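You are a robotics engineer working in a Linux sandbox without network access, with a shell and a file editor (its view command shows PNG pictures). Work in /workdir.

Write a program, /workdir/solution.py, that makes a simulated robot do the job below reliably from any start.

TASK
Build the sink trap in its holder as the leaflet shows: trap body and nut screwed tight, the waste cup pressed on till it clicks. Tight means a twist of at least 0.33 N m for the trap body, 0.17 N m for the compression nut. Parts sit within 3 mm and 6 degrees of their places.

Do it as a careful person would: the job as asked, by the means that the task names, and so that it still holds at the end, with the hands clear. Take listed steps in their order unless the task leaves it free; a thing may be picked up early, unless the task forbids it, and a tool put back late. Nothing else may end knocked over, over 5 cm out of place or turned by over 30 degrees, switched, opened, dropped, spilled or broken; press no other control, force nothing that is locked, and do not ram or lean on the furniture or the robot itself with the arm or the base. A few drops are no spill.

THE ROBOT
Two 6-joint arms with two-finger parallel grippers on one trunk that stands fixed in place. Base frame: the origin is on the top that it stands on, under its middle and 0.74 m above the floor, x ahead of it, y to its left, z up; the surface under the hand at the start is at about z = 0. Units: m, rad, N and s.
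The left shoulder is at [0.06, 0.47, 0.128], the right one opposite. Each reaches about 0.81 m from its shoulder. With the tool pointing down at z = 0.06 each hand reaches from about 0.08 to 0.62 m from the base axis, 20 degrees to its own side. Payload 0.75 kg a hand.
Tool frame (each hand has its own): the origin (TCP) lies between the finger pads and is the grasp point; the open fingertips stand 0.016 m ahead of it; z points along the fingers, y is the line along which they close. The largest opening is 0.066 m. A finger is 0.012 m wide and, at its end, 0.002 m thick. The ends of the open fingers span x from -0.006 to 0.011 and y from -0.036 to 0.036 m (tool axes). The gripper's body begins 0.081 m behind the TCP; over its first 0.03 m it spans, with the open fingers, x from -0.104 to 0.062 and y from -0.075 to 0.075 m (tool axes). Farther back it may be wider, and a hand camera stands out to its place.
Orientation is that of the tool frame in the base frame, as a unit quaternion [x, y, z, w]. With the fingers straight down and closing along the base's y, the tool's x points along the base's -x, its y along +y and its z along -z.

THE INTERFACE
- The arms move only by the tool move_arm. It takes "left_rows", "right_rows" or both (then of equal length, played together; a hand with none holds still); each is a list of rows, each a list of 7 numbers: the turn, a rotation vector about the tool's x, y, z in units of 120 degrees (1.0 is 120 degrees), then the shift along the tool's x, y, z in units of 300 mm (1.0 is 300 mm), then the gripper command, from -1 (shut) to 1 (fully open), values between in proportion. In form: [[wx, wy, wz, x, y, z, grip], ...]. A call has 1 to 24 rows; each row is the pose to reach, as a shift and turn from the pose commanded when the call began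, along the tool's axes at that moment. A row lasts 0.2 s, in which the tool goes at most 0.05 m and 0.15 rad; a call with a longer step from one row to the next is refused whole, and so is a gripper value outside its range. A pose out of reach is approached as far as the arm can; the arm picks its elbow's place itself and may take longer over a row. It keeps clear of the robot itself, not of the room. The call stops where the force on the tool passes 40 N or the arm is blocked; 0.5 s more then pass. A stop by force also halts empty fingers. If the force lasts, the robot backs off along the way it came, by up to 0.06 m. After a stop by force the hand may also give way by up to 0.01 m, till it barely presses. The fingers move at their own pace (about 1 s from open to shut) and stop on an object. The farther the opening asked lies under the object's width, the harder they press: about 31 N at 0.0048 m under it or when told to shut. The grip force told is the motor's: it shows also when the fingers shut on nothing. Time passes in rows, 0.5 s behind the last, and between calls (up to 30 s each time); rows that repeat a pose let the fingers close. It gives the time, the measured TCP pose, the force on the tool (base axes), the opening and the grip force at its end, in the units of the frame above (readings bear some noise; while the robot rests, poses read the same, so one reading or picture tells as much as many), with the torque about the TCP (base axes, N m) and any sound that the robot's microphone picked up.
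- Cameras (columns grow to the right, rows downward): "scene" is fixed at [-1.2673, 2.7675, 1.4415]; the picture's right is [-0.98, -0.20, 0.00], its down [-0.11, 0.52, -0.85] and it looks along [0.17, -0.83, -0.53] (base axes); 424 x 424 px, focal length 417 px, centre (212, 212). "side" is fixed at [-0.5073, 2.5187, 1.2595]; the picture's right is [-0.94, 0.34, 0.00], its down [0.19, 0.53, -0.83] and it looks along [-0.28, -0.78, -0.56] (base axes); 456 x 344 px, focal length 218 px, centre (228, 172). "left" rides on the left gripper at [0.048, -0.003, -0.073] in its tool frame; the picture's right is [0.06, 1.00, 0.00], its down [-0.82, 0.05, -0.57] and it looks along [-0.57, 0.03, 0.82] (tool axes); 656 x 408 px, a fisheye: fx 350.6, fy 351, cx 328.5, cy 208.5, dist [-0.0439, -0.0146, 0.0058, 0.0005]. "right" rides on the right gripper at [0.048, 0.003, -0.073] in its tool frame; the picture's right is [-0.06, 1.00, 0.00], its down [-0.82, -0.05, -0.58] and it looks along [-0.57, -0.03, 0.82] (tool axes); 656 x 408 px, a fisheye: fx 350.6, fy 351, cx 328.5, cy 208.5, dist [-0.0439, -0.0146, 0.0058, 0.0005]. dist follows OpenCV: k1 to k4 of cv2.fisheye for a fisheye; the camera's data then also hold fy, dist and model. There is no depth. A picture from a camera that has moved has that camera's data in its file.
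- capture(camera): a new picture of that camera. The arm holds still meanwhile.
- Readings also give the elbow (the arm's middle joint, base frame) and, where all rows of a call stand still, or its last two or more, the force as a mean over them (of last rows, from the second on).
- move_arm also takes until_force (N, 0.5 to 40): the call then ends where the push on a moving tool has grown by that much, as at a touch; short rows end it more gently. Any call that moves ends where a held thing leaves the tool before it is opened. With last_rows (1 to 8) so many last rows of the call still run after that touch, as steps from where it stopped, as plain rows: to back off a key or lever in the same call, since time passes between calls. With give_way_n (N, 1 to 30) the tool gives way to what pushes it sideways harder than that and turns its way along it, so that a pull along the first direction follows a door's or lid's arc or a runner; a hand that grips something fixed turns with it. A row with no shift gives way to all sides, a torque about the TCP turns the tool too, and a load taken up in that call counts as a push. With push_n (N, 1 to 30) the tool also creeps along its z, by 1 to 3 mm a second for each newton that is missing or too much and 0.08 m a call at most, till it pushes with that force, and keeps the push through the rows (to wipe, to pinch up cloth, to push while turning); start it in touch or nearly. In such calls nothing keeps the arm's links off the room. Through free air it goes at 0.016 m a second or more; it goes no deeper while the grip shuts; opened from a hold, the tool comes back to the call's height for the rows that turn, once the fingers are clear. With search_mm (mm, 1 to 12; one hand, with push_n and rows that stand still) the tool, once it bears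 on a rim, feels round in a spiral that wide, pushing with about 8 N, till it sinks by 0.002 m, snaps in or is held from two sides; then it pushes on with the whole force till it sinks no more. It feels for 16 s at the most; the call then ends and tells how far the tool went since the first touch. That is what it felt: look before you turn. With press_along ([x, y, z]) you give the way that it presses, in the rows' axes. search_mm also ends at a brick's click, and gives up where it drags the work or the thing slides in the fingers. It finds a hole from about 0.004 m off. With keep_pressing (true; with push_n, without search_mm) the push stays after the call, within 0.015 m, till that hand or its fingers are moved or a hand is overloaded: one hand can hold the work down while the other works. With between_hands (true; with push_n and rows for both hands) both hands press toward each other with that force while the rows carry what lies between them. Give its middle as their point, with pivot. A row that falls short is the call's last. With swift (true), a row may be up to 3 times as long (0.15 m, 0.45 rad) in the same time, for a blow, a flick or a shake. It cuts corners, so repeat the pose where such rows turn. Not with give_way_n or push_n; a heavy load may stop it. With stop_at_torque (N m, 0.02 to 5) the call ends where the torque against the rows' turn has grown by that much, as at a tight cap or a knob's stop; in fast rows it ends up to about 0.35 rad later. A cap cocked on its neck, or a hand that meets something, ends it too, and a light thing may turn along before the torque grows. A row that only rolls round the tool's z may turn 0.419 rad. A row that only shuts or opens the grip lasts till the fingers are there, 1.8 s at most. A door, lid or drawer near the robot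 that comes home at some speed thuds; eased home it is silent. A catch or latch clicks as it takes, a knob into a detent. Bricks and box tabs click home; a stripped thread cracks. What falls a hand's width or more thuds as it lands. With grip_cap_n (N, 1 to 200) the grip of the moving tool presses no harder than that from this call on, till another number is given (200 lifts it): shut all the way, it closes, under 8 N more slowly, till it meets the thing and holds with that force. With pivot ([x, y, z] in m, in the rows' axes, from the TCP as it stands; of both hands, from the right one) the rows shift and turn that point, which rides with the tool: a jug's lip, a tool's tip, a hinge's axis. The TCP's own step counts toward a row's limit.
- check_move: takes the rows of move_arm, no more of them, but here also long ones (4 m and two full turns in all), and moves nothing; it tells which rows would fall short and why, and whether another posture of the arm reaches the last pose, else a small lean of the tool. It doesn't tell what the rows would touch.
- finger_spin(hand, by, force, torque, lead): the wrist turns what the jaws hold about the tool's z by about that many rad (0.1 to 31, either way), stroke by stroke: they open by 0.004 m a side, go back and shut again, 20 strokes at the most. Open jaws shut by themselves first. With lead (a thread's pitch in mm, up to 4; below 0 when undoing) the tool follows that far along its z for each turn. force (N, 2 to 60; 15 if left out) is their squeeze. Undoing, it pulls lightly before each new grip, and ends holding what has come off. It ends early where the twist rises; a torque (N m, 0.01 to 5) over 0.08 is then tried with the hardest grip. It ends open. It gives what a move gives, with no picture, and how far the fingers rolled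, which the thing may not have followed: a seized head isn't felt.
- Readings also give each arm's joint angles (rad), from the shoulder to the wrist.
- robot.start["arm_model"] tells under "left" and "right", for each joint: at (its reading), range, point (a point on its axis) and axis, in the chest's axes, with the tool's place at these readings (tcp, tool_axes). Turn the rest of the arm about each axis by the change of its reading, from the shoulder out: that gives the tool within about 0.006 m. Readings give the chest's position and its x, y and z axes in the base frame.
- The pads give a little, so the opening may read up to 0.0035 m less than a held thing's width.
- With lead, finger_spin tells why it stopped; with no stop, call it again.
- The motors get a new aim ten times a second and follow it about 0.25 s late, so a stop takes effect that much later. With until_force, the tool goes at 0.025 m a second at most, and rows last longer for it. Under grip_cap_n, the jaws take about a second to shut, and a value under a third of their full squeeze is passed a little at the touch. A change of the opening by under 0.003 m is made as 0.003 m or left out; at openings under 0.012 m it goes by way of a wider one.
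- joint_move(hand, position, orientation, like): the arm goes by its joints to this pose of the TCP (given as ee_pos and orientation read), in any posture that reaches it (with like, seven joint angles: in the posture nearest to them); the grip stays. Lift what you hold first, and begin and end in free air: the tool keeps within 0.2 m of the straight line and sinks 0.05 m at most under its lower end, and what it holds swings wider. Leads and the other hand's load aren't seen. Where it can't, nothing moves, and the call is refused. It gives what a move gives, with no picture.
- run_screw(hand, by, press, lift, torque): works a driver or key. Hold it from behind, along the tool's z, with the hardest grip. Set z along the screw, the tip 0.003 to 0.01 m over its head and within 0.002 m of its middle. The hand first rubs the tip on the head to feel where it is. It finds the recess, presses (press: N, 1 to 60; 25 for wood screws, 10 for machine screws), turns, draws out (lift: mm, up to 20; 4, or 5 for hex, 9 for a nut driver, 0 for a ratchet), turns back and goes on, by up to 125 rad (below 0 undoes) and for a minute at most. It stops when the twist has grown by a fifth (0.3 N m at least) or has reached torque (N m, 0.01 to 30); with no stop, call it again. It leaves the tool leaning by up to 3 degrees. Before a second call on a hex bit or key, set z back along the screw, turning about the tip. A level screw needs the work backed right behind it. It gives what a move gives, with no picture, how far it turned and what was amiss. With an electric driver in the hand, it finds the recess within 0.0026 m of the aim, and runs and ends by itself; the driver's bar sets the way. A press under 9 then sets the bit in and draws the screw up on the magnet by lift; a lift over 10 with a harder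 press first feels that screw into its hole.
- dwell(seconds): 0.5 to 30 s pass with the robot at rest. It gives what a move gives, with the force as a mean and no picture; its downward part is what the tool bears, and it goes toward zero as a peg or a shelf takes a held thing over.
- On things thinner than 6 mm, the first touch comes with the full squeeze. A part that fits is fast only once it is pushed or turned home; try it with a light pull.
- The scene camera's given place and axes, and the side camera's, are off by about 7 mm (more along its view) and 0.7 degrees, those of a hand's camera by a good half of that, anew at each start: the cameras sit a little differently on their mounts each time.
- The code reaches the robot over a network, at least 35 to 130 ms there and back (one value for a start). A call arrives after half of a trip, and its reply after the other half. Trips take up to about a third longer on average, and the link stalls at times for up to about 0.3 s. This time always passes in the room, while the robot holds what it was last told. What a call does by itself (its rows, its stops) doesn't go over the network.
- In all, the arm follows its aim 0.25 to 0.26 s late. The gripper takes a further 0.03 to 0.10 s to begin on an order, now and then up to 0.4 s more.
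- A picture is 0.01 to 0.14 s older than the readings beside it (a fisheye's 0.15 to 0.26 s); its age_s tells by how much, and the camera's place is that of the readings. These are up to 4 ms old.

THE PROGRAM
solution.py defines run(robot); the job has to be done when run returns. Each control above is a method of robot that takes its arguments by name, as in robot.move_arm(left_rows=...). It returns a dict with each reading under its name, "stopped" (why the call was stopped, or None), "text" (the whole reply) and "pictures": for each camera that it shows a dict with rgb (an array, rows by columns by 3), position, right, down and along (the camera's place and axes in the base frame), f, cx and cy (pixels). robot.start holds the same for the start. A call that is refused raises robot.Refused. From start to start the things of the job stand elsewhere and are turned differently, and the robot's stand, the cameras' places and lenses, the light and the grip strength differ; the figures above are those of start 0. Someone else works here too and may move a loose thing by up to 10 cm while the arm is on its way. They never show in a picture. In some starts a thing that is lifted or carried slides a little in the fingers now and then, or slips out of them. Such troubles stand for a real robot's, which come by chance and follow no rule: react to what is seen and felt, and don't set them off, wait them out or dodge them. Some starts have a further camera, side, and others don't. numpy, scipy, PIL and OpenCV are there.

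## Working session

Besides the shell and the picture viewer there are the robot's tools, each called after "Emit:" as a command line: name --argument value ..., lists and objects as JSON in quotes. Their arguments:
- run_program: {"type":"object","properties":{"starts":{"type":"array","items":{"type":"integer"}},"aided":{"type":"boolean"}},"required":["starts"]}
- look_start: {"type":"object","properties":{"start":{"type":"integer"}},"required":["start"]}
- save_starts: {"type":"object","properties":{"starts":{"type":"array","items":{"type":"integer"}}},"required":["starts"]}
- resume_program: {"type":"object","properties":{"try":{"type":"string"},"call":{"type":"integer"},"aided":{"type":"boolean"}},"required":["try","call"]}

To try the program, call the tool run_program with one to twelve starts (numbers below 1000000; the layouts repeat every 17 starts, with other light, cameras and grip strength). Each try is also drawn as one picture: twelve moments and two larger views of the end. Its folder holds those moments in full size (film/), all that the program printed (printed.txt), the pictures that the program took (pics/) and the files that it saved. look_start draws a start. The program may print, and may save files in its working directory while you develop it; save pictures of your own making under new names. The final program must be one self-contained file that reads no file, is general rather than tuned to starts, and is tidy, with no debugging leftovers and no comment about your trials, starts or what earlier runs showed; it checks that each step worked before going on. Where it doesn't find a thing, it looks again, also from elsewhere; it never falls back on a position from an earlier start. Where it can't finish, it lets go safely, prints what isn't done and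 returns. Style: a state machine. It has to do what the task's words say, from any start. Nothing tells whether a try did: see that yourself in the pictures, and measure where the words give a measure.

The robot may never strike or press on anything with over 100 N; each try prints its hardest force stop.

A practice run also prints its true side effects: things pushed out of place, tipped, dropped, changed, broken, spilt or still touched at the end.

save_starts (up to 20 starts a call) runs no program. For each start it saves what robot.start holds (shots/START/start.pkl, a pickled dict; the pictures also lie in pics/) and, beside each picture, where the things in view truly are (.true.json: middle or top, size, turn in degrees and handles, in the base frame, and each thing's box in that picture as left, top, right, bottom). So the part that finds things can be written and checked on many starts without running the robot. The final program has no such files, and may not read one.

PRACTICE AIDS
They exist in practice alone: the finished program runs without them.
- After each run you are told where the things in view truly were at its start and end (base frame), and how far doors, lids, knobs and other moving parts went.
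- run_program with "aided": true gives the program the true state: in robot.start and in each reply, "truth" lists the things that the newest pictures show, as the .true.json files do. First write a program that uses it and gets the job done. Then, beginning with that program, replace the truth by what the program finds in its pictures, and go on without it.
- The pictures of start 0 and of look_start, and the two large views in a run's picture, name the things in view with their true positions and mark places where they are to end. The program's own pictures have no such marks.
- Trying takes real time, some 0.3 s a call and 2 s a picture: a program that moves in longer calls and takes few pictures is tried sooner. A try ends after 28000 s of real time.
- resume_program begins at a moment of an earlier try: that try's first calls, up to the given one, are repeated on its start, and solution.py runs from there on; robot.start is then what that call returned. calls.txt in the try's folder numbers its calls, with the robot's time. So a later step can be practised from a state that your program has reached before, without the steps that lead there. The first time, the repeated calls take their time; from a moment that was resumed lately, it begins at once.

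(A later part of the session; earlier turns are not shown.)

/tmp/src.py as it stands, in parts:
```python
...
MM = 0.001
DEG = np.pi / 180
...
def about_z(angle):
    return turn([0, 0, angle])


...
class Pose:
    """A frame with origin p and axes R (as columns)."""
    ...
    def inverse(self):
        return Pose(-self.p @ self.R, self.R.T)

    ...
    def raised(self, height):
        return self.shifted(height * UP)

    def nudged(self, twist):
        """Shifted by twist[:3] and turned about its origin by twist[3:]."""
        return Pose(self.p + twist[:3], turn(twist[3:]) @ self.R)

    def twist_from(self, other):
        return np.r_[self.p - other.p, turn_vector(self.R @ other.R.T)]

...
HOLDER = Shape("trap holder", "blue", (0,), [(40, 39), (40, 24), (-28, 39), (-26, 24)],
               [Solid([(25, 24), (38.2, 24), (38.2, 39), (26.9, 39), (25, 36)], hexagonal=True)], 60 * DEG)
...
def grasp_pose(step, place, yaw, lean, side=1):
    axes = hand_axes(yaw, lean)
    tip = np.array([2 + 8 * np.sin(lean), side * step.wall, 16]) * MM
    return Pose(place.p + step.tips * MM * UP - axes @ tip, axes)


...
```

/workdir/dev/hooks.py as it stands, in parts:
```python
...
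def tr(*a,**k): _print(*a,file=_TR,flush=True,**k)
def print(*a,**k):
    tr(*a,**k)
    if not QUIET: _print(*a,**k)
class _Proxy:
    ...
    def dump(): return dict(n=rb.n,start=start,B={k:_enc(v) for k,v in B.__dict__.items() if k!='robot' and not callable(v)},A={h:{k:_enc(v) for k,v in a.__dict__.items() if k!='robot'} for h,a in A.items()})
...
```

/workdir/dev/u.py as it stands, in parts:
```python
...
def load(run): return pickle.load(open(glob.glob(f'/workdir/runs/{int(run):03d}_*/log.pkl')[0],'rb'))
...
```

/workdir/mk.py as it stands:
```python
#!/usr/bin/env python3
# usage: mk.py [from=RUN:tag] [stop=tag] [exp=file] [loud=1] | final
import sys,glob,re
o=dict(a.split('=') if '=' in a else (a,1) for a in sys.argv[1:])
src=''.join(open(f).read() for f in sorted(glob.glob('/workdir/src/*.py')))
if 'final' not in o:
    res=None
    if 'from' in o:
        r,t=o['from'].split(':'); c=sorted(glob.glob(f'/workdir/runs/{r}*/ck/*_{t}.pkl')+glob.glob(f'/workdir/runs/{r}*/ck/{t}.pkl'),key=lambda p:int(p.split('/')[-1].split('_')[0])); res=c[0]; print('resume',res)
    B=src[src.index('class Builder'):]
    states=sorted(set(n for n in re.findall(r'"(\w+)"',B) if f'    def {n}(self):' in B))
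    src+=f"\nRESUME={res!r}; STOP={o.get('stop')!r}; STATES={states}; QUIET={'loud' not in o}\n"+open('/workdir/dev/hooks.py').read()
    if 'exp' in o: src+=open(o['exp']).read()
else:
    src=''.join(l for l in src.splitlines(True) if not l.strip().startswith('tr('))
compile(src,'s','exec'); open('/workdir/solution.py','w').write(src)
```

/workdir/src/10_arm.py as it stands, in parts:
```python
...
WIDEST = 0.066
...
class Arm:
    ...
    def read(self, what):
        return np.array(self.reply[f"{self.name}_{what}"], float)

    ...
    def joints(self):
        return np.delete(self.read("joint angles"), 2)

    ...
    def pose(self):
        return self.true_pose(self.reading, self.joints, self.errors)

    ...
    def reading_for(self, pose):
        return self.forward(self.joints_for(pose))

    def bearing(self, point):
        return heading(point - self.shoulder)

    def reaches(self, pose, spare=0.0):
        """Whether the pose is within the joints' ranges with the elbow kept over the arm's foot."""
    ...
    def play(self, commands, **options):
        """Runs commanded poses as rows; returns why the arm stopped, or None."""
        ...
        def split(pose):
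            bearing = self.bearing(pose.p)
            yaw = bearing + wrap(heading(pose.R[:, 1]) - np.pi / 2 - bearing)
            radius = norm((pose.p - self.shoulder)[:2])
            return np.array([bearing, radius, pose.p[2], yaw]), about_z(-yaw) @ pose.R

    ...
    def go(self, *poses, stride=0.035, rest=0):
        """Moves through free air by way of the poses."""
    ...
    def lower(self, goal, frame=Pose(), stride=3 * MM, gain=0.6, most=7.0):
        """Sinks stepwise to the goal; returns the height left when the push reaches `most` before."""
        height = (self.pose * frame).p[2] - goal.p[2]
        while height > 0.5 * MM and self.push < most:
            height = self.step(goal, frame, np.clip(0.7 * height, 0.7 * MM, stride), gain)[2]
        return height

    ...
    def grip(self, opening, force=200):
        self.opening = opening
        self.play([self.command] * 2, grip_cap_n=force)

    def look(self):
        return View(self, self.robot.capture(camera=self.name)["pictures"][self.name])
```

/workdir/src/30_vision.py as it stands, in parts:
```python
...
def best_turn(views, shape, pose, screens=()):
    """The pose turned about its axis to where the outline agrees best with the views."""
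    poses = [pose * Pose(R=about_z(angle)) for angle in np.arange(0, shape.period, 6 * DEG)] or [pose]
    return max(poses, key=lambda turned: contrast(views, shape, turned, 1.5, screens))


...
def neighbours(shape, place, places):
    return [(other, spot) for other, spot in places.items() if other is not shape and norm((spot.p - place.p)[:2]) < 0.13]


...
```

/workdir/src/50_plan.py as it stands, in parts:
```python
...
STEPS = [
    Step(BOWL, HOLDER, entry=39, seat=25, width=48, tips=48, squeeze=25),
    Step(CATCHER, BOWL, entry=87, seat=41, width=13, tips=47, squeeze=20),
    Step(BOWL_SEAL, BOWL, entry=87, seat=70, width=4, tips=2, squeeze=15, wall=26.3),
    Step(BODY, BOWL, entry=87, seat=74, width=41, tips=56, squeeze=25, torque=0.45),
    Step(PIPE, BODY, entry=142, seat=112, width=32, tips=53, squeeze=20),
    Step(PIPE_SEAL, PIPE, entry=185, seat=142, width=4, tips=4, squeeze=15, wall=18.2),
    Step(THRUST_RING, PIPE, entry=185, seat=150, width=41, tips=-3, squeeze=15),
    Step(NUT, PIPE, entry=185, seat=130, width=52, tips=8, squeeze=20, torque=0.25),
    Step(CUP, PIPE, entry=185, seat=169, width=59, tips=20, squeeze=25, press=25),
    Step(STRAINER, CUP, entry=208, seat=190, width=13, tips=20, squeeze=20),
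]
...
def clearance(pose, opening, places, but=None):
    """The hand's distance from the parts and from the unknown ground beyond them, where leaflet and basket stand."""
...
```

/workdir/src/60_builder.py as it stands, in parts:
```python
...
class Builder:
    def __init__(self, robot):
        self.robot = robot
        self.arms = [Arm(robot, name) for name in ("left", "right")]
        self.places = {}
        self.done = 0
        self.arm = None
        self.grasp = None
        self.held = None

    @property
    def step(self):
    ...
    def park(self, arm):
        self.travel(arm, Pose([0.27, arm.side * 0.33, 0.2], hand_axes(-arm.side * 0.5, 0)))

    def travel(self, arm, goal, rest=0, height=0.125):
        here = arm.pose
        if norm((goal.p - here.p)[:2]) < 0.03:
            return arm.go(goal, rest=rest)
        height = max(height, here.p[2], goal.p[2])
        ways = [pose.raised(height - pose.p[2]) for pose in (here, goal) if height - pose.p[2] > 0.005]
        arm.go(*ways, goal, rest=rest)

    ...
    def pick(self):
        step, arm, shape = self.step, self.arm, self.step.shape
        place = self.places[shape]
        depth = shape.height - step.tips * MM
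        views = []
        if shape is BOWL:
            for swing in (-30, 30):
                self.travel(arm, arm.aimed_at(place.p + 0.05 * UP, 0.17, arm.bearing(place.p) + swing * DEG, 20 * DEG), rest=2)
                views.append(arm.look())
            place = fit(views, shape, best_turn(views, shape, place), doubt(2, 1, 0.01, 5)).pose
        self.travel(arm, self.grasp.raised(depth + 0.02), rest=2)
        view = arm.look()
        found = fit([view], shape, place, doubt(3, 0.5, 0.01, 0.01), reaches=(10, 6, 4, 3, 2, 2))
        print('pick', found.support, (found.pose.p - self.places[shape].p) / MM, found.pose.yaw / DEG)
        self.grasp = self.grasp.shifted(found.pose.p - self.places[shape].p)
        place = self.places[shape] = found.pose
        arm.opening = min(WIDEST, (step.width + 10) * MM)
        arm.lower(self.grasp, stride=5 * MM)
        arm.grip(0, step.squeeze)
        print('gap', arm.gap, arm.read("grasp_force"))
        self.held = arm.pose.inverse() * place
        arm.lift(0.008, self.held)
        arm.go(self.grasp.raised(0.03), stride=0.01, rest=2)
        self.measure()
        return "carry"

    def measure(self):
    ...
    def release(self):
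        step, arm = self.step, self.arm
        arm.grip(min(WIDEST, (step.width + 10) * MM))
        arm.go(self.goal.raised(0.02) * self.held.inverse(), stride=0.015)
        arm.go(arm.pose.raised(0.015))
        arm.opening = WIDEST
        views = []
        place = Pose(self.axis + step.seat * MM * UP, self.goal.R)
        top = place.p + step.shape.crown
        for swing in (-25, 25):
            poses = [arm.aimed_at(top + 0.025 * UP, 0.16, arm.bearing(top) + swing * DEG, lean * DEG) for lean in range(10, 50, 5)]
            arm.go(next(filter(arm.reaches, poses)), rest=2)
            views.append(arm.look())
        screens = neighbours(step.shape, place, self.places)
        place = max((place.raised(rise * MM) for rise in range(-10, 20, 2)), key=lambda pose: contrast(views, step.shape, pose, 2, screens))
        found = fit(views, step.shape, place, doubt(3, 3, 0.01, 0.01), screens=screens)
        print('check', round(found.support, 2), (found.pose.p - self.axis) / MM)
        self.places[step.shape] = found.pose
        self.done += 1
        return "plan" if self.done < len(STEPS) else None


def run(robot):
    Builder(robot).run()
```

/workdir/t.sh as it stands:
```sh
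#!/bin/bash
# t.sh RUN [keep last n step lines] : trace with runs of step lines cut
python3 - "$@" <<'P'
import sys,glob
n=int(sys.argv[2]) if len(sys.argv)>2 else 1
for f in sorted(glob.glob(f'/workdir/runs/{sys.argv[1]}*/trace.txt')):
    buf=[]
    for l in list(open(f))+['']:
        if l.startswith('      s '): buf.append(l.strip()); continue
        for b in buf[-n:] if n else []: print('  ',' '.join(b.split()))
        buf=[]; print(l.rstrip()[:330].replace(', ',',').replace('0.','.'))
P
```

```bash
cd /workdir && ./t.sh 016 4
```

```text
== 3carry call 188 t 0
   view 190 [('p bowl',[.346,.061],[.025,.087],0,-169.0),('p body',[.34,.07],[.113,.181],0,111.0)]
held .0389 .49 [ .21  .03 -.07 -.05  .13 -.  ]
target .46 35 [ .56  .95 -.77]
== 3set call 190 t 235.5
   s 196 [ 1.6 -0.3 4.7] [ 0.1 -0.1 -0. ] [ 9.7 -13.7 2.9]
   s 197 [0.8 0.5 2. ] [ 0.1 -0.1 -0. ] [ 9.6 -13.2 2.7]
   s 198 [0.8 0.1 1.8] [-0. -0.2 0. ] [ 9.3 -13.5 2.5]
   s 199 [-0.4 0.4 -0.2] [ 0.1 -0.1 -0.1] [ 9.3 -12.6 2.3]
   view 200 [('p bowl',[.346,.061],[.025,.087],0,-169.0),('p body',[.342,.069],[.09,.158],0,111.0)]
held .0389 .54 [ .13  .09 -.01 -.09  .1  -.  ]
   s 202 [-0.9 -0.4 13.4] [-0.1 -0.1 -0.2] [ 7.6 -9.9 1.9]
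   s 203 [-0.5 -0.5 9.9] [-0.1 -0.1 -0.2] [ 6.4 -9.8 3.6]
   s 204 [-0. 0.8 7. ] [-0. -0.2 0. ] [ 8.1 -11.6 5.6]
   s 205 [ 0.7 -0.1 7. ] [-0.6 -0.4 0. ] [ 5.3 -6.7 10.4]
left 6.969692591496185
   view 206 [('p bowl',[.346,.059],[.025,.087],0,-168.0),('p body',[.342,.068],[.082,.15],0,111.0)]
held .0391 .52 [ .69 -.09  .06  .1   .69 -.  ]
set z 152.5 q5 -3 [ 5.3 -6.7 1.4] [ .29  .25 -.02] .0391
   view 208 [('p bowl',[.346,.059],[.025,.087],0,-168.0),('p body',[.342,.069],[.082,.15],0,111.0)]
   s 215 [0.1 0. 0.6] [ 0.2 -0. -0.1] [ 5. -6.4 0.3]
   s 216 [0.1 0.1 0.7] [ 0.1 -0. -0. ] [ 7.3 -10.1 2.3]
   s 217 [ 0.2 -0.1 0.5] [-0. -0.1 -0. ] [ 8.4 -11.9 2.8]
   s 218 [-0.8 -0.2 -1.4] [ 0.1 0.1 -0. ] [ 8.4 -12.5 2. ]
turn z 152.8 q5 57 [  7.7 -11.    2.5] [.25 .2  .09] .0388
turn z 152.7 q5 27 [ 4.7 -6.  -.3] [ .29 -.01  .09] .0388
turn z 152.1 q5 -3 [  8.3 -1.5   2.6] [.32 .2  .08] .0388
turn z 152.3 q5 -33 [ 3.  -4.4 -.3] [ .24 -.08  .1 ] .0388
turn z 152.6 q5 -63 [  7.9 -11.8   1.3] [.25 .03 .1 ] .0388
turn z 152.8 q5 -93 [ 4.6 -5.  -1.2] [-.05 -.19  .1 ] .0388
   view 226 [('p bowl',[.346,.06],[.026,.088],0,-172.0),('p body',[.349,.051],[.082,.15],0,-68.0)]
turn z 153.8 q5 57 [-.3  .6 -.1] [.21 .12 .05] .0388
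turn z 154.3 q5 27 [-1.3  1.8  .4] [ .12 -.08  .12] .0388
turn z 154.0 q5 -3 [  7.3 -1.    2.1] [.36 .02 .  ] .0388
turn z 153.9 q5 -33 [ 5.2 -5.6  . ] [ .13 -.04  .07] .0388
turn z 154.0 q5 -63 [ 2.4 -3.2  .3] [-.02 -.15  .04] .0388
turn z 154.1 q5 -93 [ 2.4 -1.7  . ] [-.02 -.18  .08] .0388
   view 236 [('p bowl',[.346,.06],[.027,.089],0,-172.0),('p body',[.342,.069],[.082,.15],0,113.0)]
turn z 155.1 q5 57 [-1.3  1.9  .3] [-.23 -.05  .06] .0389
turn z 155.3 q5 27 [ 1.4 -2.1  1.1] [ .12 -.01  .07] .0389
turn z 155.2 q5 -3 [ .5  .1 -.8] [-.07 -.17  .06] .0389
turn z 155.3 q5 -32 [-.4  1.6 -.6] [-.02  .06  .05] .0389
turn z 155.3 q5 -63 [-.7  2.9 -.1] [-.06 -.17  .08] .0389
turn z 155.3 q5 -93 [ .7 -2.   .3] [ .04 -.15  .09] .0389
   view 246 [('p bowl',[.345,.06],[.026,.089],1,-171.0),('p body',[.349,.051],[.08,.149],1,-66.0)]
turn z 156.0 q5 58 [.  .5 .4] [.04 .07 .06] .0391
turn z 155.9 q5 27 [-.9  2.3 -.1] [ .1  -.08  .08] .0391
turn z 156.1 q5 -3 [-3.1  4.3 -.6] [-.02 -.16  .07] .0391
turn z 156.1 q5 -33 [-.8  2.4  .7] [-.02 -.19  .07] .0391
turn z 156.5 q5 -63 [-2.7  4.5 -.5] [-.07 -.31  .05] .0391
turn z 156.6 q5 -93 [ 5.2 -5.6  .7] [ .2  -.04  .05] .0391
   view 256 [('p bowl',[.345,.06],[.027,.089],0,-172.0),('p body',[.341,.069],[.079,.147],0,115.0)]
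turn z 157.1 q5 57 [ 1.8 -3.   .8] [ .21 -.01  .05] .0391
turn z 157.0 q5 27 [ 3.8 -4.9  1.1] [.22 .07 .09] .0391
turn z 157.1 q5 -3 [ 3.4 -4.5  . ] [.12 .11 .08] .0391
turn z 157.1 q5 -33 [-.4  1.9 -.2] [ .02 -.11  .07] .0391
turn z 157.2 q5 -63 [-.1  2.3 -1.1] [ .14 -.12  .05] .0391
turn z 157.2 q5 -93 [ .6 -2.4  .6] [ .01 -.08  .07] .0391
   view 266 [('p bowl',[.345,.06],[.026,.089],0,-172.0),('p body',[.349,.052],[.077,.146],0,-64.0)]
   view 269 [('p bowl',[.346,.06],[.025,.087],0,-171.0),('p body',[.35,.052],[.076,.144],0,-63.0)]
```

```bash
cd /workdir && python3 - <<'E'
s=open('/workdir/mk.py').read()
s=s.replace("r,t=o['from'].split(':');","""r,t=o['from'].split(':')
        if t.isdigit():
            import pickle
            d=glob.glob(f'/workdir/runs/{r}*/')[0]; f=open(d+'views.pkl','rb')
            while (v:=pickle.load(f))['n']!=int(t): pass
            pickle.dump(dict(v,state=o.get('state')),open(f'/workdir/dev/ck_{r}_{t}.pkl','wb'))
        c=[f'/workdir/dev/ck_{r}_{t}.pkl'] if t.isdigit() else""").replace("else c=sorted","else sorted")
open('/workdir/mk.py','w').write(s)
E
cat > dev/e3.py <<'E'
def experiment(B,rb):
    a=B.arm
    def st(t): tr(t,'z %.1f'%(a.pose.p[2]/MM),'q5 %.1f'%(a.joints[5]/DEG),a.read('wrist_force')[2],a.read('wrist_torque')[2],a.gap)
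    b=a.bearing(B.axis); P=Pose(B.axis).raised(.076)
    g=lambda y:grasp_pose(B.step,P,b+y*DEG,0)*Pose([.002,0,0])
    a.lower(g(90)); n=0
    for k in range(4):
        a.grip(0,25); stop=None
        for i in range(18):
            a.play([a.command*Pose(R=about_z(10*DEG))]); st('turn')
            if abs(a.read('wrist_torque')[2])>.4: stop=1; break
        a.look()
        if stop:
            for i in range(3): a.play([a.command]); st('hold')
        a.grip(.052)
        if stop: break
        a.play([a.command*Pose(R=about_z(-j*20*DEG)) for j in range(1,10)])
    a.look()
    a.reply=rb.finger_spin(hand='left',by=3,force=15,torque=.45,lead=3); st('spin'); a.look()
E
./mk.py from=016:269 exp=dev/e3.py
```

```text
resume /workdir/dev/ck_016_269.pkl
```

Emit:
resume_program --try "016_start0" --call 269 --aided true

```text
start 0: the program ran to its end; ended at 345 s after 15 calls; force stops 0; side effects: none; picture: runs/017_start0/film.png
truly, at the start (base frame, m): trap holder middle [0.346, 0.06, 0.02], turned 132.0 degrees; trap bowl middle [0.364, 0.4, 0.035], turned -81.0 degrees; sediment catcher middle [0.382, 0.281, 0.034], turned -81.0 degrees; bowl seal middle [0.298, 0.268, 0.015], turned -81.0 degrees; inlet pipe middle [0.385, -0.15, 0.041], turned -90.0 degrees; pipe seal middle [0.3, -0.15, 0.016], turned -90.0 degrees; thrust ring middle [0.22, -0.15, 0.015], turned -90.0 degrees; strainer basket middle [0.307, -0.26, 0.02], turned -90.0 degrees; trap body middle [0.249, 0.405, 0.038], turned 146.0 degrees; compression nut middle [0.23, -0.26, 0.018], turned -90.0 degrees; waste cup middle [0.385, -0.26, 0.024], turned -90.0 degrees; grey parts tray middle [0.299, 0.329, 0.008], turned -81.0 degrees; black parts tray middle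 [0.305, -0.215, 0.008], turned -90.0 degrees; sink trap leaflet middle [0.598, 0.107, 0.133], turned -94.0 degrees
truly, at the end (base frame, m): trap holder middle [0.346, 0.061, 0.02], turned 127.0 degrees; trap bowl middle [0.346, 0.061, 0.056], turned -176.0 degrees; bowl seal middle [0.346, 0.061, 0.073], turned -142.0 degrees; inlet pipe middle [0.385, -0.15, 0.041], turned -90.0 degrees; thrust ring middle [0.22, -0.15, 0.015], turned -90.0 degrees; strainer basket middle [0.307, -0.26, 0.02], turned -90.0 degrees; trap body middle [0.347, 0.051, 0.11], turned -84.0 degrees; compression nut middle [0.23, -0.26, 0.018], turned -90.0 degrees; waste cup middle [0.385, -0.26, 0.024], turned -90.0 degrees; black parts tray middle [0.305, -0.215, 0.008], turned -90.0 degrees; sink trap leaflet middle [0.598, 0.107, 0.133], turned -94.0 degrees; yellow t-shirt middle [0.398, -0.525, 0.036], its own corners (two of the hem, then the upper outer ends) [[0.363, -0.469, 0.006], [0.377, -0.509, 0.006], [0.348, -0.604, 0.009], [0.491, -0.488, 0.005]], the middle of its top edge [0.444, -0.605, 0.013], 25% lying open; washing basket middle [0.41, -0.518, 0.038], turned -180.0 degrees; grey parts tray middle [0.299, 0.329, 0.008], turned -82.0 degrees
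END  284
```

```bash
cd /workdir && ./t.sh 017 1
```

```text
   s 273 [-0.2 0.1 -0.3] [-0. -0.1 -0.1] [ 5.1 -7.6 2.4]
turn z 147.3 q5 77.4 2.4 .14 .0393
turn z 147.3 q5 69.9 .1 .5 .0393
   view 277 [('p bowl',[.346,.06],[.025,.087],0,-172.0),('p body',[.348,.05],[.076,.144],0,-8.0)]
hold z 147.3 q5 69.4 -.1 .44 .0393
hold z 147.3 q5 69.2 -.2 .39 .0393
hold z 147.3 q5 69.0 -.2 .34 .0393
   view 282 [('p bowl',[.346,.06],[.025,.087],0,-172.0),('p body',[.347,.051],[.076,.144],0,-8.0)]
   #283 finger_spin: fingers rolled: .733 | strokes: 2 | stopped: the twist at the wrist rose to the torque asked for
spin z 144.0 q5 8.5 -2.5 -.03 .0608
   view 284 [('p bowl',[.346,.061],[.025,.087],0,-176.0),('p body',[.347,.051],[.076,.144],0,-84.0)]
```

```bash
cd /workdir && python3 - <<'E'
s=open('/workdir/src/50_plan.py').read()
s=s.replace("entry=87, seat=70","entry=87, seat=71").replace("seat=74","seat=76").replace("entry=142, seat=112","entry=144, seat=114").replace("entry=185","entry=187").replace("seat=142","seat=144").replace("seat=150","seat=152").replace("seat=130","seat=132").replace("entry=208","entry=212")
open('/workdir/src/50_plan.py','w').write(s)
s=open('/workdir/src/60_builder.py').read()
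s=s.replace('''        self.places[step.shape] = found.pose
        self.done += 1
        return "plan" if self.done < len(STEPS) else None
''','''        self.places[step.shape] = found.pose
        if step.torque and not self.tight:
            return "screw"
        self.tight = False
        self.done += 1
        return "plan" if self.done < len(STEPS) else None

    def screw(self):
        step, place = self.step, self.places[self.step.shape]
        options = []
        for arm in self.arms:
            for lean in np.arange(0, 31, 5) * DEG:
                for half in (110, 80, 50, 30):
                    yaws = arm.bearing(place.p) - np.arange(-half, half + 1, 10) * DEG
                    poses = [grasp_pose(step, place, yaw, lean) for yaw in yaws]
                    if all(arm.reaches(pose.raised(0.01), 0.003) and clearance(pose, WIDEST, {HOLDER: self.places[HOLDER], **{s: p for s, p in self.places.items() if p.p[2] < 0.02}}) > 0 for pose in poses):
                        options.append((lean / DEG - half / 5 - (arm is self.arm), arm, poses))
        _, arm, poses = min(options, key=lambda option: option[0])
        print('screw', arm.name, _, len(poses))
        if arm is not self.arm:
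            self.park(self.arm)
        self.arm = arm
        self.travel(arm, poses[0].raised(0.05))
        arm.opening = wide = min(WIDEST, (step.width + 12) * MM)
        arm.lower(poses[0], stride=5 * MM)
        sunk = 0
        for stroke in range(14):
            arm.grip(0, 8)
            trim = arm.command.twist_from(arm.reading_for(poses[0].raised(-sunk)))
            sinks = np.minimum(sunk + np.arange(len(poses)) * 3 * MM / 36, place.p[2] - step.seat * MM + MM)
            rows = [arm.reading_for(pose.raised(-sink)).nudged(trim) for pose, sink in zip(poses, sinks)]
            stopped = arm.play(rows[1:], stop_at_torque=0.12)
            sunk = sinks[-1]
            tr('stroke', arm.pose.p[2], arm.joints[5] / DEG, arm.read("wrist_force"), arm.read("wrist_torque"), arm.gap)
            arm.look()
            if stopped:
                break
            arm.grip(wide)
            arm.play([arm.reading_for(pose.raised(-sunk)).nudged(trim) for pose in poses[::-1]])
        arm.grip(0, 25)
        for _ in range(20):
            arm.play([arm.command * Pose(R=about_z(2 * DEG))])
            tr('tighten', arm.joints[5] / DEG, arm.read("wrist_torque"))
            if arm.read("wrist_torque")[2] > step.torque + 0.05:
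                break
        self.tight = True
        return "release"

    def press(self):
        arm = self.arm
        goal = (arm.pose * self.held).raised(-0.02)
        arm.lower(goal, self.held, stride=2 * MM, gain=0.3, most=30)
        arm.look()
        while arm.push > 3:
            arm.step(goal, self.held, -3 * MM, 0.3)
        return "release"
''')
s=s.replace('''        self.measure()
        return "release"''','''        self.measure()
        return "press" if step.press else "release"''')
s=s.replace("        self.held = None\n","        self.held = None\n        self.tight = False\n")
s=s.replace('''        arm.go(self.goal.raised(0.02) * self.held.inverse(), stride=0.015)
        arm.go(arm.pose.raised(0.015))
''','''        top = max(step.entry * MM, step.seat * MM + step.shape.height)
        arm.go(arm.pose.raised(top + 0.045 - arm.pose.p[2]), stride=0.015)
''')
s=s.replace("        screens = neighbours(step.shape, place, self.places)\n","        screens = neighbours(step.shape, place, self.places)\n        place = best_turn(views, step.shape, place, screens)\n")
open('/workdir/src/60_builder.py','w').write(s)
E
sed -i 's/np.arange(-half, half + 1, 10)/np.arange(-half, half + 1, 8)/; s/for half in (110, 80, 50, 30)/for half in (96, 72, 48, 32)/; s|3 \* MM / 36|3 * MM / 45|' src/60_builder.py
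./mk.py from=016:206 state=release
```

```text
resume /workdir/dev/ck_016_206.pkl
```

Emit:
resume_program --try "016_start0" --call 206 --aided true

```text
start 0: the program ran to its end; ended at 814 s after 482 calls; force stops 0; side effects: none; picture: runs/018_start0/film.png
truly, at the start (base frame, m): trap holder middle [0.346, 0.06, 0.02], turned 132.0 degrees; trap bowl middle [0.364, 0.4, 0.035], turned -81.0 degrees; sediment catcher middle [0.382, 0.281, 0.034], turned -81.0 degrees; bowl seal middle [0.298, 0.268, 0.015], turned -81.0 degrees; inlet pipe middle [0.385, -0.15, 0.041], turned -90.0 degrees; pipe seal middle [0.3, -0.15, 0.016], turned -90.0 degrees; thrust ring middle [0.22, -0.15, 0.015], turned -90.0 degrees; strainer basket middle [0.307, -0.26, 0.02], turned -90.0 degrees; trap body middle [0.249, 0.405, 0.038], turned 146.0 degrees; compression nut middle [0.23, -0.26, 0.018], turned -90.0 degrees; waste cup middle [0.385, -0.26, 0.024], turned -90.0 degrees; grey parts tray middle [0.299, 0.329, 0.008], turned -81.0 degrees; black parts tray middle [0.305, -0.215, 0.008], turned -90.0 degrees; sink trap leaflet middle [0.598, 0.107, 0.133], turned -94.0 degrees
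truly, at the end (base frame, m): trap holder middle [0.345, 0.06, 0.02], turned 131.0 degrees; trap bowl middle [0.345, 0.06, 0.056], turned -169.0 degrees; bowl seal middle [0.345, 0.061, 0.073], turned -134.0 degrees; inlet pipe middle [0.345, 0.06, 0.15], turned -66.0 degrees; thrust ring middle [0.305, -0.029, 0.003], turned 99.0 degrees; strainer basket middle [0.346, 0.06, 0.208], turned 12.0 degrees; trap body middle [0.347, 0.05, 0.11], turned -79.0 degrees; compression nut middle [0.345, 0.06, 0.147], turned -155.0 degrees; waste cup middle [0.345, 0.06, 0.191], turned 15.0 degrees; grey parts tray middle [0.299, 0.329, 0.008], turned -82.0 degrees; sink trap leaflet middle [0.598, 0.107, 0.133], turned -94.0 degrees; black parts tray middle [0.299, -0.216, 0.008], turned -84.0 degrees
END 9release 688
```

```bash
cd /workdir && ./t.sh 018 1
```

```text
== 3release call 206 t 0
   view 210 [('p bowl',[.345,.06],[.025,.087],0,-168.0),('p body',[.342,.069],[.082,.15],0,109.0)]
   view 212 [('p bowl',[.345,.06],[.025,.087],0,-168.0),('p body',[.342,.069],[.082,.15],0,109.0)]
check .58 [-.5   .29 8.75]
== 3screw call 212 t 253.7
screw left -2.2 25
   s 222 [ 0.5 0.4 -1.9] [-0.1 -0. -0.1] [ 9.8 -13.5 2.2]
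stroke .15223924348577977 -98.49144498298851 [  7.8 -1.6   1.5] [.   .02 .08] .04
   view 225 [('p bowl',[.346,.06],[.026,.088],0,-171.0),('p body',[.347,.051],[.082,.15],0,-78.0)]
stroke .1503296791141867 -98.49144498298851 [  7.9 -1.2   2.1] [.18 .02 .07] .0406
   view 231 [('p bowl',[.345,.06],[.025,.088],1,-171.0),('p body',[.345,.07],[.08,.148],1,92.0)]
stroke .15191307973285223 -98.60603654201468 [ 4.7 -6.   1.5] [-.1  -.04  .07] .0399
   view 237 [('p bowl',[.345,.06],[.025,.088],1,-171.0),('p body',[.343,.051],[.078,.147],1,-98.0)]
stroke .15172461572398968 -98.37685342396234 [ 4.9 -5.2  2.7] [.   .01 .08] .0393
   view 243 [('p bowl',[.345,.06],[.025,.089],2,-171.0),('p body',[.346,.069],[.076,.147],2,74.0)]
   #248 move_arm: stopped in row 21 (left hand): the torque grew by the amount asked; the commanded pose is now the measured one
stroke .1535824389360915 -68.69763963618571 [ 2.8 -4.5  1. ] [.18 .04 .01] .0393
   view 249 [('p bowl',[.345,.06],[.027,.091],2,-17.0),('p body',[.346,.049],[.078,.148],2,-74.0)]
tighten -7.0154425649866 [-.18 -.1   .01]
tighten -7.87487925768284 [-.11  .02  .24]
tighten -72.70834420210146 [-.21 -.2   .3 ]
tighten -73.91155557187619 [-.22 -.01  .4 ]
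tighten -75.68772473678175 [-.04  .1   .43]
tighten -77.57848546071347 [-.21 -.17  .46]
tighten -79.52654196415826 [.03 .09 .48]
tighten -81.58919002662923 [-.1  -.12  .43]
tighten -83.82372542763945 [-.04  .07  .4 ]
tighten -88.17820467063369 [-.14 -.17  .06]
tighten -89.61059915846076 [.19 .16 .12]
tighten -91.3867683233663 [.19 .14 .14]
tighten -93.27752904729802 [.31 .06 .18]
tighten -95.22558555074282 [.24 .2  .22]
tighten -96.88716315662221 [-.16 -.23  .27]
tighten -98.72062810104084 [-.24 -.19  .29]
   #267 move_arm: stopped in row 1 (left hand): the held thing left the tool; the commanded pose is now the measured one
tighten -102.50214954890427 [.03 .09 .01]
tighten -104.22102293429674 [.15 .13 .  ]
tighten -106.22637521725463 [-.1  -.16  .01]
tighten -108.11713594118635 [-.13 -.01 -.01]
== 3release call 270 t 355.9
   view 274 [('p bowl',[.346,.061],[.025,.087],0,-169.0),('p body',[.348,.051],[.076,.144],0,-79.0)]
   view 276 [('p bowl',[.346,.061],[.025,.087],0,-169.0),('p body',[.348,.051],[.076,.144],0,-79.0)]
check .55 [-.22  1.47 74.94]
== 4plan call 276 t 364.4
plan inlet pipe right [36.01 25.    .  ]
== 4pick call 277 t 368.6
   view 279 [('t pipe',[.385,-.15],[.004,.077],0,-9.0),('p body',[.348,.051],[.076,.144],0,-79.0)]
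pick .5379303607840014 [-.53 -.53  .47] -2.7190232534611536e-05
   s 289 [-0.3 -0.9 -0.6] [ 0.2 -0.1 -0.4] [1.6 0.9 2.6]
gap .0308 18.1
   s 295 [-0.6 -0.2 1. ] [ 0.1 0.2 -0. ] [ 1.2 0.6 -4.4]
   view 297 [('t pipe',[.381,-.152],[.024,.098],3,-89.0),('p body',[.348,.051],[.076,.144],0,-79.0)]
held .0308 .55 [-1.94  .63 -.4  -1.42 -2.29 -.  ]
== 4carry call 297 t 386.3
   view 299 [('t pipe',[.346,.06],[.165,.239],2,-74.0),('p body',[.348,.051],[.076,.144],0,-79.0)]
held .0307 .56 [ 1.43 -1.67  4.18  1.74 -.2   .  ]
target .49 50 [ .04 -.64 -.67]
== 4set call 299 t 389.6
   s 304 [-0.3 0.1 0.4] [-0.5 0.1 -0.3] [ 9.1 18.8 5.5]
   view 305 [('t pipe',[.346,.062],[.145,.22],2,-73.0),('p body',[.348,.051],[.076,.144],0,-79.0)]
held .0307 .59 [-.08 -.02 -.06  .03 -.11 -.  ]
   s 325 [1.5 1.7 1.1] [ 0.7 -0.6 0. ] [ 4.8 8.7 11.1]
left 1.0500324527574212
   view 326 [('t pipe',[.348,.063],[.114,.188],1,-73.0),('p body',[.349,.052],[.076,.145],1,-79.0)]
held .0307 .4 [-.27 -.2   .29  .23 -.09 -.  ]
== 4release call 326 t 409.4
   view 330 [('t pipe',[.346,.06],[.114,.187],0,-73.0),('p body',[.348,.051],[.076,.144],0,-79.0)]
   view 332 [('t pipe',[.346,.06],[.114,.187],0,-73.0),('p body',[.348,.051],[.076,.144],0,-79.0)]
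check .62 [  .31  -.87 113.2 ]
== 5plan call 332 t 416.5
plan pipe seal right [ 23.9  25.  -6. ]
== 5pick call 332 t 416.5
   view 334 [('t pipe',[.346,.06],[.114,.187],0,-73.0),('e seal',[.3,-.15],[.012,.02],0,-9.0)]
pick .6898297840975607 [-.27  .34 -.2 ] 1.8201159123506342e-06
   s 341 [ 0.1 -0.3 -0.1] [ 0.1 0.1 -0. ] [0.4 1.4 2.7]
gap .0025 16.1
   s 346 [-0.7 -0.2 1.1] [0. 0.3 0.3] [ 2.1 2.1 -4.8]
   view 348 [('t pipe',[.346,.06],[.114,.187],0,-73.0),('e seal',[.298,-.155],[.028,.042],6,-84.0)]
held .0022 .69 [ 1.87 -1.25  4.24  3.65  1.51 -.19]
== 5carry call 348 t 434.3
   view 350 [('t pipe',[.346,.06],[.114,.187],0,-73.0),('e seal',[.345,.056],[.212,.221],2,-13.0)]
held .0022 .65 [ .31  .02  .   -.46  .44 -.  ]
target .5 86 [ .14 -.2   1.2 ]
== 5set call 350 t 438.2
   s 359 [-0.4 0.4 0.4] [ 0.1 -0. 0.1] [ 6.3 10. 4.1]
   view 360 [('t pipe',[.346,.06],[.114,.187],0,-73.0),('e seal',[.346,.059],[.19,.2],2,-13.0)]
held .0022 .62 [-.06  .02 -.15 -.07 -.08 -.  ]
   s 368 [ 0.3 0.6 -0.7] [ 0.2 -0.1 -0.2] [ 8.4 14.5 5.4]
left -.7303503328384142
   view 369 [('t pipe',[.346,.06],[.114,.187],0,-73.0),('e seal',[.346,.059],[.183,.194],3,-13.0)]
held .0022 .6 [-.3   .17 -1.71 -2.94 -.77 -.  ]
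== 5release call 369 t 451.5
   view 373 [('t pipe',[.346,.06],[.114,.187],0,-73.0),('e seal',[.346,.06],[.144,.152],0,-18.0)]
   view 375 [('t pipe',[.346,.06],[.114,.187],0,-73.0),('e seal',[.346,.06],[.144,.152],0,-18.0)]
check .58 [  .04  -.53 143.05]
== 6plan call 375 t 458.5
plan thrust ring right [29.89 25.    .  ]
== 6pick call 375 t 458.5
   view 377 [('t pipe',[.346,.06],[.114,.187],0,-73.0),('t ring',[.219,-.151],[.012,.017],0,-9.0)]
pick .3775295355697903 [-.83 -.48 -.78] 2.8265800446694955e-07
   s 384 [-0.4 0. 0.5] [-0.2 -0. 0.3] [-0.2 1.2 2.6]
gap .04 13.9
   s 390 [-0.4 1.4 1.8] [ 0.4 0.3 -0.3] [ 1. 2.5 -7.6]
   view 392 [('t pipe',[.346,.06],[.114,.187],0,-73.0),('t ring',[.222,-.149],[.035,.047],8,-108.0)]
held .0381 .55 [ -9.     .72   2.63   .9  -1.9   -.09]
== 6carry call 392 t 479.3
   #393 move_arm: heard: thud | stopped in row 6 (right hand): the held thing left the tool; the commanded pose is now the measured one
stopped in row 6 (right hand): the held thing left the tool; the commanded pose is now the measured one
== 6plan call 394 t 483.9
plan thrust ring right [29.12 25.    .  ]
== 6pick call 394 t 483.9
   view 396 [('t pipe',[.346,.06],[.114,.187],0,-73.0),('t ring',[.305,-.029],[.0,.005],0,99.0)]
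pick .010262309143739297 [-.51 -.36 -.01] 2.827123794722396e-07
   s 404 [ 0.4 -0.2 0.9] [ 0.1 -0.1 -0.1] [ 0.1 -1.4 8.2]
gap .0337 13.8
   s 409 [-3.4 -0.2 -4.1] [-0.2 0.2 0.7] [-1.2 1. -9.2]
   #410 move_arm: stopped in row 1 (right hand): the held thing left the tool; the commanded pose is now the measured one
stopped in row 1 (right hand): the held thing left the tool; the commanded pose is now the measured one
== 6plan call 411 t 506.1
plan thrust ring right [28.59 25.    .  ]
== 6pick call 411 t 506.1
   view 413 [('t pipe',[.346,.06],[.114,.187],0,-73.0),('t ring',[.305,-.029],[.0,.005],0,99.0)]
pick .008395721003542883 [-.29  .12  .01] 2.512934185127983e-07
   s 418 [-0.5 0.3 2.1] [-0.2 0. -0.1] [-2.3 -0.5 7.1]
gap .019 13.8
   s 425 [-0.2 0.6 1.3] [-0.2 0.1 -0.2] [ 1. 1.3 -5.8]
   view 427 [('t pipe',[.346,.06],[.114,.187],0,-73.0),('t ring',[.305,-.029],[.0,.005],0,99.0)]
held .0 .11 [ 1.19  1.1  -5.77  2.75 23.53  .59]
== 6carry call 427 t 524.2
   view 429 [('t pipe',[.346,.06],[.114,.187],0,-73.0),('t ring',[.305,-.029],[.0,.005],0,99.0)]
held .0 .12 [  3.06  -.33  21.64   1.04 -25.96  -.23]
target .6 93 [-.44 -.81  .73]
== 6set call 429 t 528.1
   s 436 [ 0.8 -0.5 -0.8] [-0.5 0.1 -0.3] [ 8.6 16.7 5.3]
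   view 437 [('t pipe',[.346,.06],[.114,.187],0,-73.0),('t ring',[.305,-.029],[.0,.005],0,99.0)]
held .0 .19 [ -6.19   .75   4.87   3.74 -18.77  -.6 ]
   s 444 [ 1.3 -0.2 30.1] [ 1.4 -0.8 -0.1] [ 4.4 8.2 13.4]
left 3.083795068474807
   view 445 [('t pipe',[.347,.061],[.114,.187],0,-73.0),('t ring',[.305,-.029],[.0,.005],0,99.0)]
held .0 .18 [ -8.81   1.2    8.85   2.52 -16.96  -.41]
== 6release call 445 t 539.0
   view 449 [('t pipe',[.346,.061],[.114,.187],0,-69.0),('t ring',[.305,-.029],[.0,.005],0,99.0)]
   view 451 [('t pipe',[.346,.061],[.114,.187],0,-69.0),('t ring',[.305,-.029],[.0,.005],0,99.0)]
check .09 [ -.65   .39 169.75]
== 7plan call 451 t 546.2
plan compression nut right [ 31.09  25.   -9.  ]
== 7pick call 451 t 546.2
   view 454 [('t pipe',[.346,.061],[.114,.187],0,-69.0),('on nut',[.232,-.268],[.004,.032],0,-85.0)]
pick .08599247115032262 [-.48  .04  .59] -1.5388066473759903e-05
   s 463 [-0. 0.6 0.4] [-0. -0.1 -0. ] [-0.9 1.7 3.3]
gap .0498 17.6
   s 467 [-0.9 -1. 0.1] [ 0.1 0.1 -0.1] [-0.6 -0.6 -4.1]
   view 469 [('t pipe',[.346,.061],[.114,.187],0,-69.0),('on nut',[.234,-.266],[.032,.06],0,-85.0)]
held .0498 .52 [-6.35  .1   3.12 -.06 -.59  .  ]
== 7carry call 469 t 565.6
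   view 471 [('t pipe',[.346,.061],[.114,.187],0,-69.0),('on nut',[.344,.059],[.209,.24],3,16.0)]
held .0498 .4 [-.45 -.19  3.06  .42  1.18 -.  ]
target .38 74 [-1.46 -.63  1.3 ]
== 7set call 471 t 57.7
   s 477 [ 0.9 0.4 -0.4] [-0.2 0. -0. ] [ 7.8 16.2 5. ]
   view 478 [('t pipe',[.346,.061],[.114,.187],0,-69.0),('on nut',[.346,.058],[.189,.219],2,16.0)]
held .0498 .42 [ 1.16 -.01 -1.36  .15  .73 -.  ]
   s 498 [1. 1.3 7. ] [ 1. -0.4 0.1] [5.1 7.9 9.3]
left 6.991501220581259
   view 499 [('t pipe',[.347,.06],[.114,.187],1,-7.0),('on nut',[.347,.06],[.14,.168],1,17.0)]
held .0498 .25 [ 1.72 -.07 -3.38  .42  .25  .  ]
== 7release call 499 t 591.0
   view 503 [('t pipe',[.345,.059],[.114,.187],0,-7.0),('on nut',[.345,.06],[.14,.167],0,17.0)]
   view 505 [('t pipe',[.345,.059],[.114,.187],0,-7.0),('on nut',[.345,.06],[.14,.167],0,17.0)]
check .39 [ -.46   .3  138.4 ]
== 7screw call 505 t 598.5
screw left -19.2 25
   s 521 [0.2 0.2 0.1] [-0.1 -0.2 0.3] [ 1. -2.8 3.6]
stroke .16024500876074843 -98.89251543958008 [ 3.7 -5.7  8. ] [.06 .15 .05] .0517
   view 524 [('t pipe',[.346,.059],[.114,.187],0,-73.0),('on nut',[.346,.06],[.138,.166],0,-175.0)]
stroke .15317487162251928 -98.89251543958008 [ 2.8 -4.4  3.6] [-.12 -.02  .03] .0517
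   view 530 [('t pipe',[.346,.059],[.114,.187],0,-73.0),('on nut',[.346,.06],[.137,.165],0,-6.0)]
stroke .15182379138906735 -98.89251543958008 [ 5.1 -6.7  1.4] [.12 .1  .08] .0503
   view 536 [('t pipe',[.348,.061],[.115,.188],1,-73.0),('on nut',[.348,.061],[.136,.165],1,165.0)]
stroke .14963374315756833 -99.00710699860625 [ 6.3 -8.9  2.6] [.1  .1  .07] .0518
   view 542 [('t pipe',[.348,.06],[.114,.187],1,-74.0),('on nut',[.347,.06],[.134,.163],1,-25.0)]
   #547 move_arm: stopped in row 18 (left hand): the torque grew by the amount asked; the commanded pose is now the measured one
stroke .1494811626677907 -33.689918353692406 [-2.9  4.5 -.3] [-.2  -.19 -.02] .0515
   view 548 [('t pipe',[.347,.062],[.115,.189],1,-68.0),('on nut',[.347,.062],[.135,.164],1,-151.0)]
tighten -35.12231284151946 [.04 .07 .  ]
tighten -37.01307356545118 [.21 .11 .03]
tighten -38.67465117133057 [.08 .05 .05]
tighten -39.591383643539885 [-.24 -.09  .25]
tighten -41.02377813136694 [-.27 -.14  .32]
== 7release call 554 t 687.5
   view 558 [('t pipe',[.346,.06],[.114,.187],0,-74.0),('on nut',[.346,.06],[.134,.161],0,-158.0)]
   view 560 [('t pipe',[.346,.06],[.114,.187],0,-74.0),('on nut',[.346,.06],[.134,.161],0,-158.0)]
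check .28 [ -.75   .55 128.71]
== 8plan call 560 t 694.6
plan waste cup right [ 24.73  3.   -6.  ]
== 8pick call 561 t 697.6
   view 563 [('t pipe',[.346,.06],[.114,.187],0,-74.0),('te cup',[.383,-.254],[.004,.043],0,-85.0)]
pick .1248694265096642 [-.27  .77  .18] 2.0126027363470343e-06
   s 572 [0. 0.1 0.4] [-0.2 -0.1 0.2] [-0.6 0.5 3.5]
gap .057 24.0
   s 577 [0.5 0.5 0.1] [0.2 0. 0.1] [ 4. 1.5 -5.2]
   view 579 [('t pipe',[.346,.06],[.114,.187],0,-74.0),('te cup',[.378,-.258],[.026,.067],1,-85.0)]
held .057 .28 [ 5.29  .13 -2.75  .87  .33  .  ]
== 8carry call 579 t 714.5
   view 581 [('t pipe',[.346,.06],[.114,.187],0,-74.0),('te cup',[.342,.056],[.213,.252],1,9.0)]
held .0564 .26 [ 1.61 -.83  3.48  1.01 -.17  .  ]
target .46 66 [-1.13 -1.08  .83]
== 8set call 581 t 719.3
   s 590 [-0.9 -0.1 -1.9] [0.1 0.2 0.2] [4. 5.9 2.7]
   view 591 [('t pipe',[.346,.06],[.114,.187],0,-74.0),('te cup',[.343,.056],[.187,.226],1,9.0)]
held .0564 .24 [ 1.48 -.8   3.61  1.33 -.25  .  ]
   s 602 [0.7 1.5 3.5] [ 1. -0.5 -0. ] [ 4. 7.1 11.4]
left 3.5348384597888582
   view 603 [('t pipe',[.345,.059],[.113,.188],3,-71.0),('te cup',[.344,.057],[.171,.213],3,9.0)]
held .0563 .24 [ 2.09 -.74  2.54  2.34 -.05  .  ]
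== 8press call 603 t 735.1
   s 622 [-0. 0.7 15.8] [ 0.8 -0.4 0.3] [ 2.6 5.3 25.1]
   #623 move_arm: heard: snap
   s 627 [ -1.4 -3.5 -14.9] [-2.1 0.6 0.4] [ 1.2 2.3 14.9]
   view 628 [('t pipe',[.345,.058],[.114,.187],0,-66.0),('te cup',[.345,.058],[.171,.21],0,16.0)]
   s 631 [ -2.2 -4.5 -14.4] [-2.3 0.9 0.3] [-3.4 -7.6 -0.9]
== 8release call 631 t 756.9
   view 635 [('t pipe',[.345,.059],[.114,.187],0,-66.0),('te cup',[.345,.059],[.171,.21],0,16.0)]
   view 637 [('t pipe',[.345,.059],[.114,.187],0,-66.0),('te cup',[.345,.059],[.171,.21],0,16.0)]
check .31 [ -1.04   .38 169.6 ]
== 9plan call 637 t 764.2
plan strainer basket right [ 33.93  3.   -75.  ]
== 9pick call 637 t 764.2
   view 640 [('basket',[.307,-.261],[.004,.035],0,-85.0)]
pick .6131883970060028 [ .08 -.27  .49] -5.723698632329869e-06
   s 649 [-0.4 -1.4 -1.9] [-0.1 0.1 -0.1] [-2.7 -5.8 1.3]
gap .0126 18.0
   s 654 [-0.4 -0.1 2.1] [ 0.1 -0.1 -0. ] [ 0.7 1.6 -5. ]
   view 656 [('basket',[.305,-.262],[.03,.062],1,-85.0)]
held .0127 .51 [ .4  -1.26 -.19  .65 -.14 -.  ]
== 9carry call 656 t 784.3
   view 658 [('basket',[.344,.061],[.238,.27],1,11.0),('te cup',[.345,.059],[.171,.21],0,16.0)]
held .0127 .27 [ .17  .19  .21 -.93  .22  .  ]
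target .28 97 [-.24 -.88  4.13]
== 9set call 658 t 789.2
   s 659 [-2.3 1.1 21.4] [-0.2 0.4 -0. ] [ 7. 13.8 7.1]
   view 660 [('basket',[.343,.061],[.235,.267],1,12.0),('te cup',[.345,.059],[.171,.21],0,16.0)]
held .0127 .29 [-4.95  .17  4.84  .99 -9.12 -.1 ]
   s 681 [1.4 1.2 2.1] [ 1.1 -0.8 0.1] [ 4.7 8.2 12.3]
left 2.141462812938255
   view 682 [('basket',[.346,.061],[.192,.223],0,12.0),('te cup',[.345,.06],[.171,.21],0,15.0)]
held .0127 .39 [-.    .06  .71  .49  1.07  .  ]
== 9release call 682 t 806.7
   view 686 [('basket',[.346,.06],[.192,.223],0,12.0),('te cup',[.345,.06],[.171,.21],0,15.0)]
   view 688 [('basket',[.346,.06],[.192,.223],0,12.0),('te cup',[.345,.06],[.171,.21],0,15.0)]
check .6 [  .7    .19 191.31]
```

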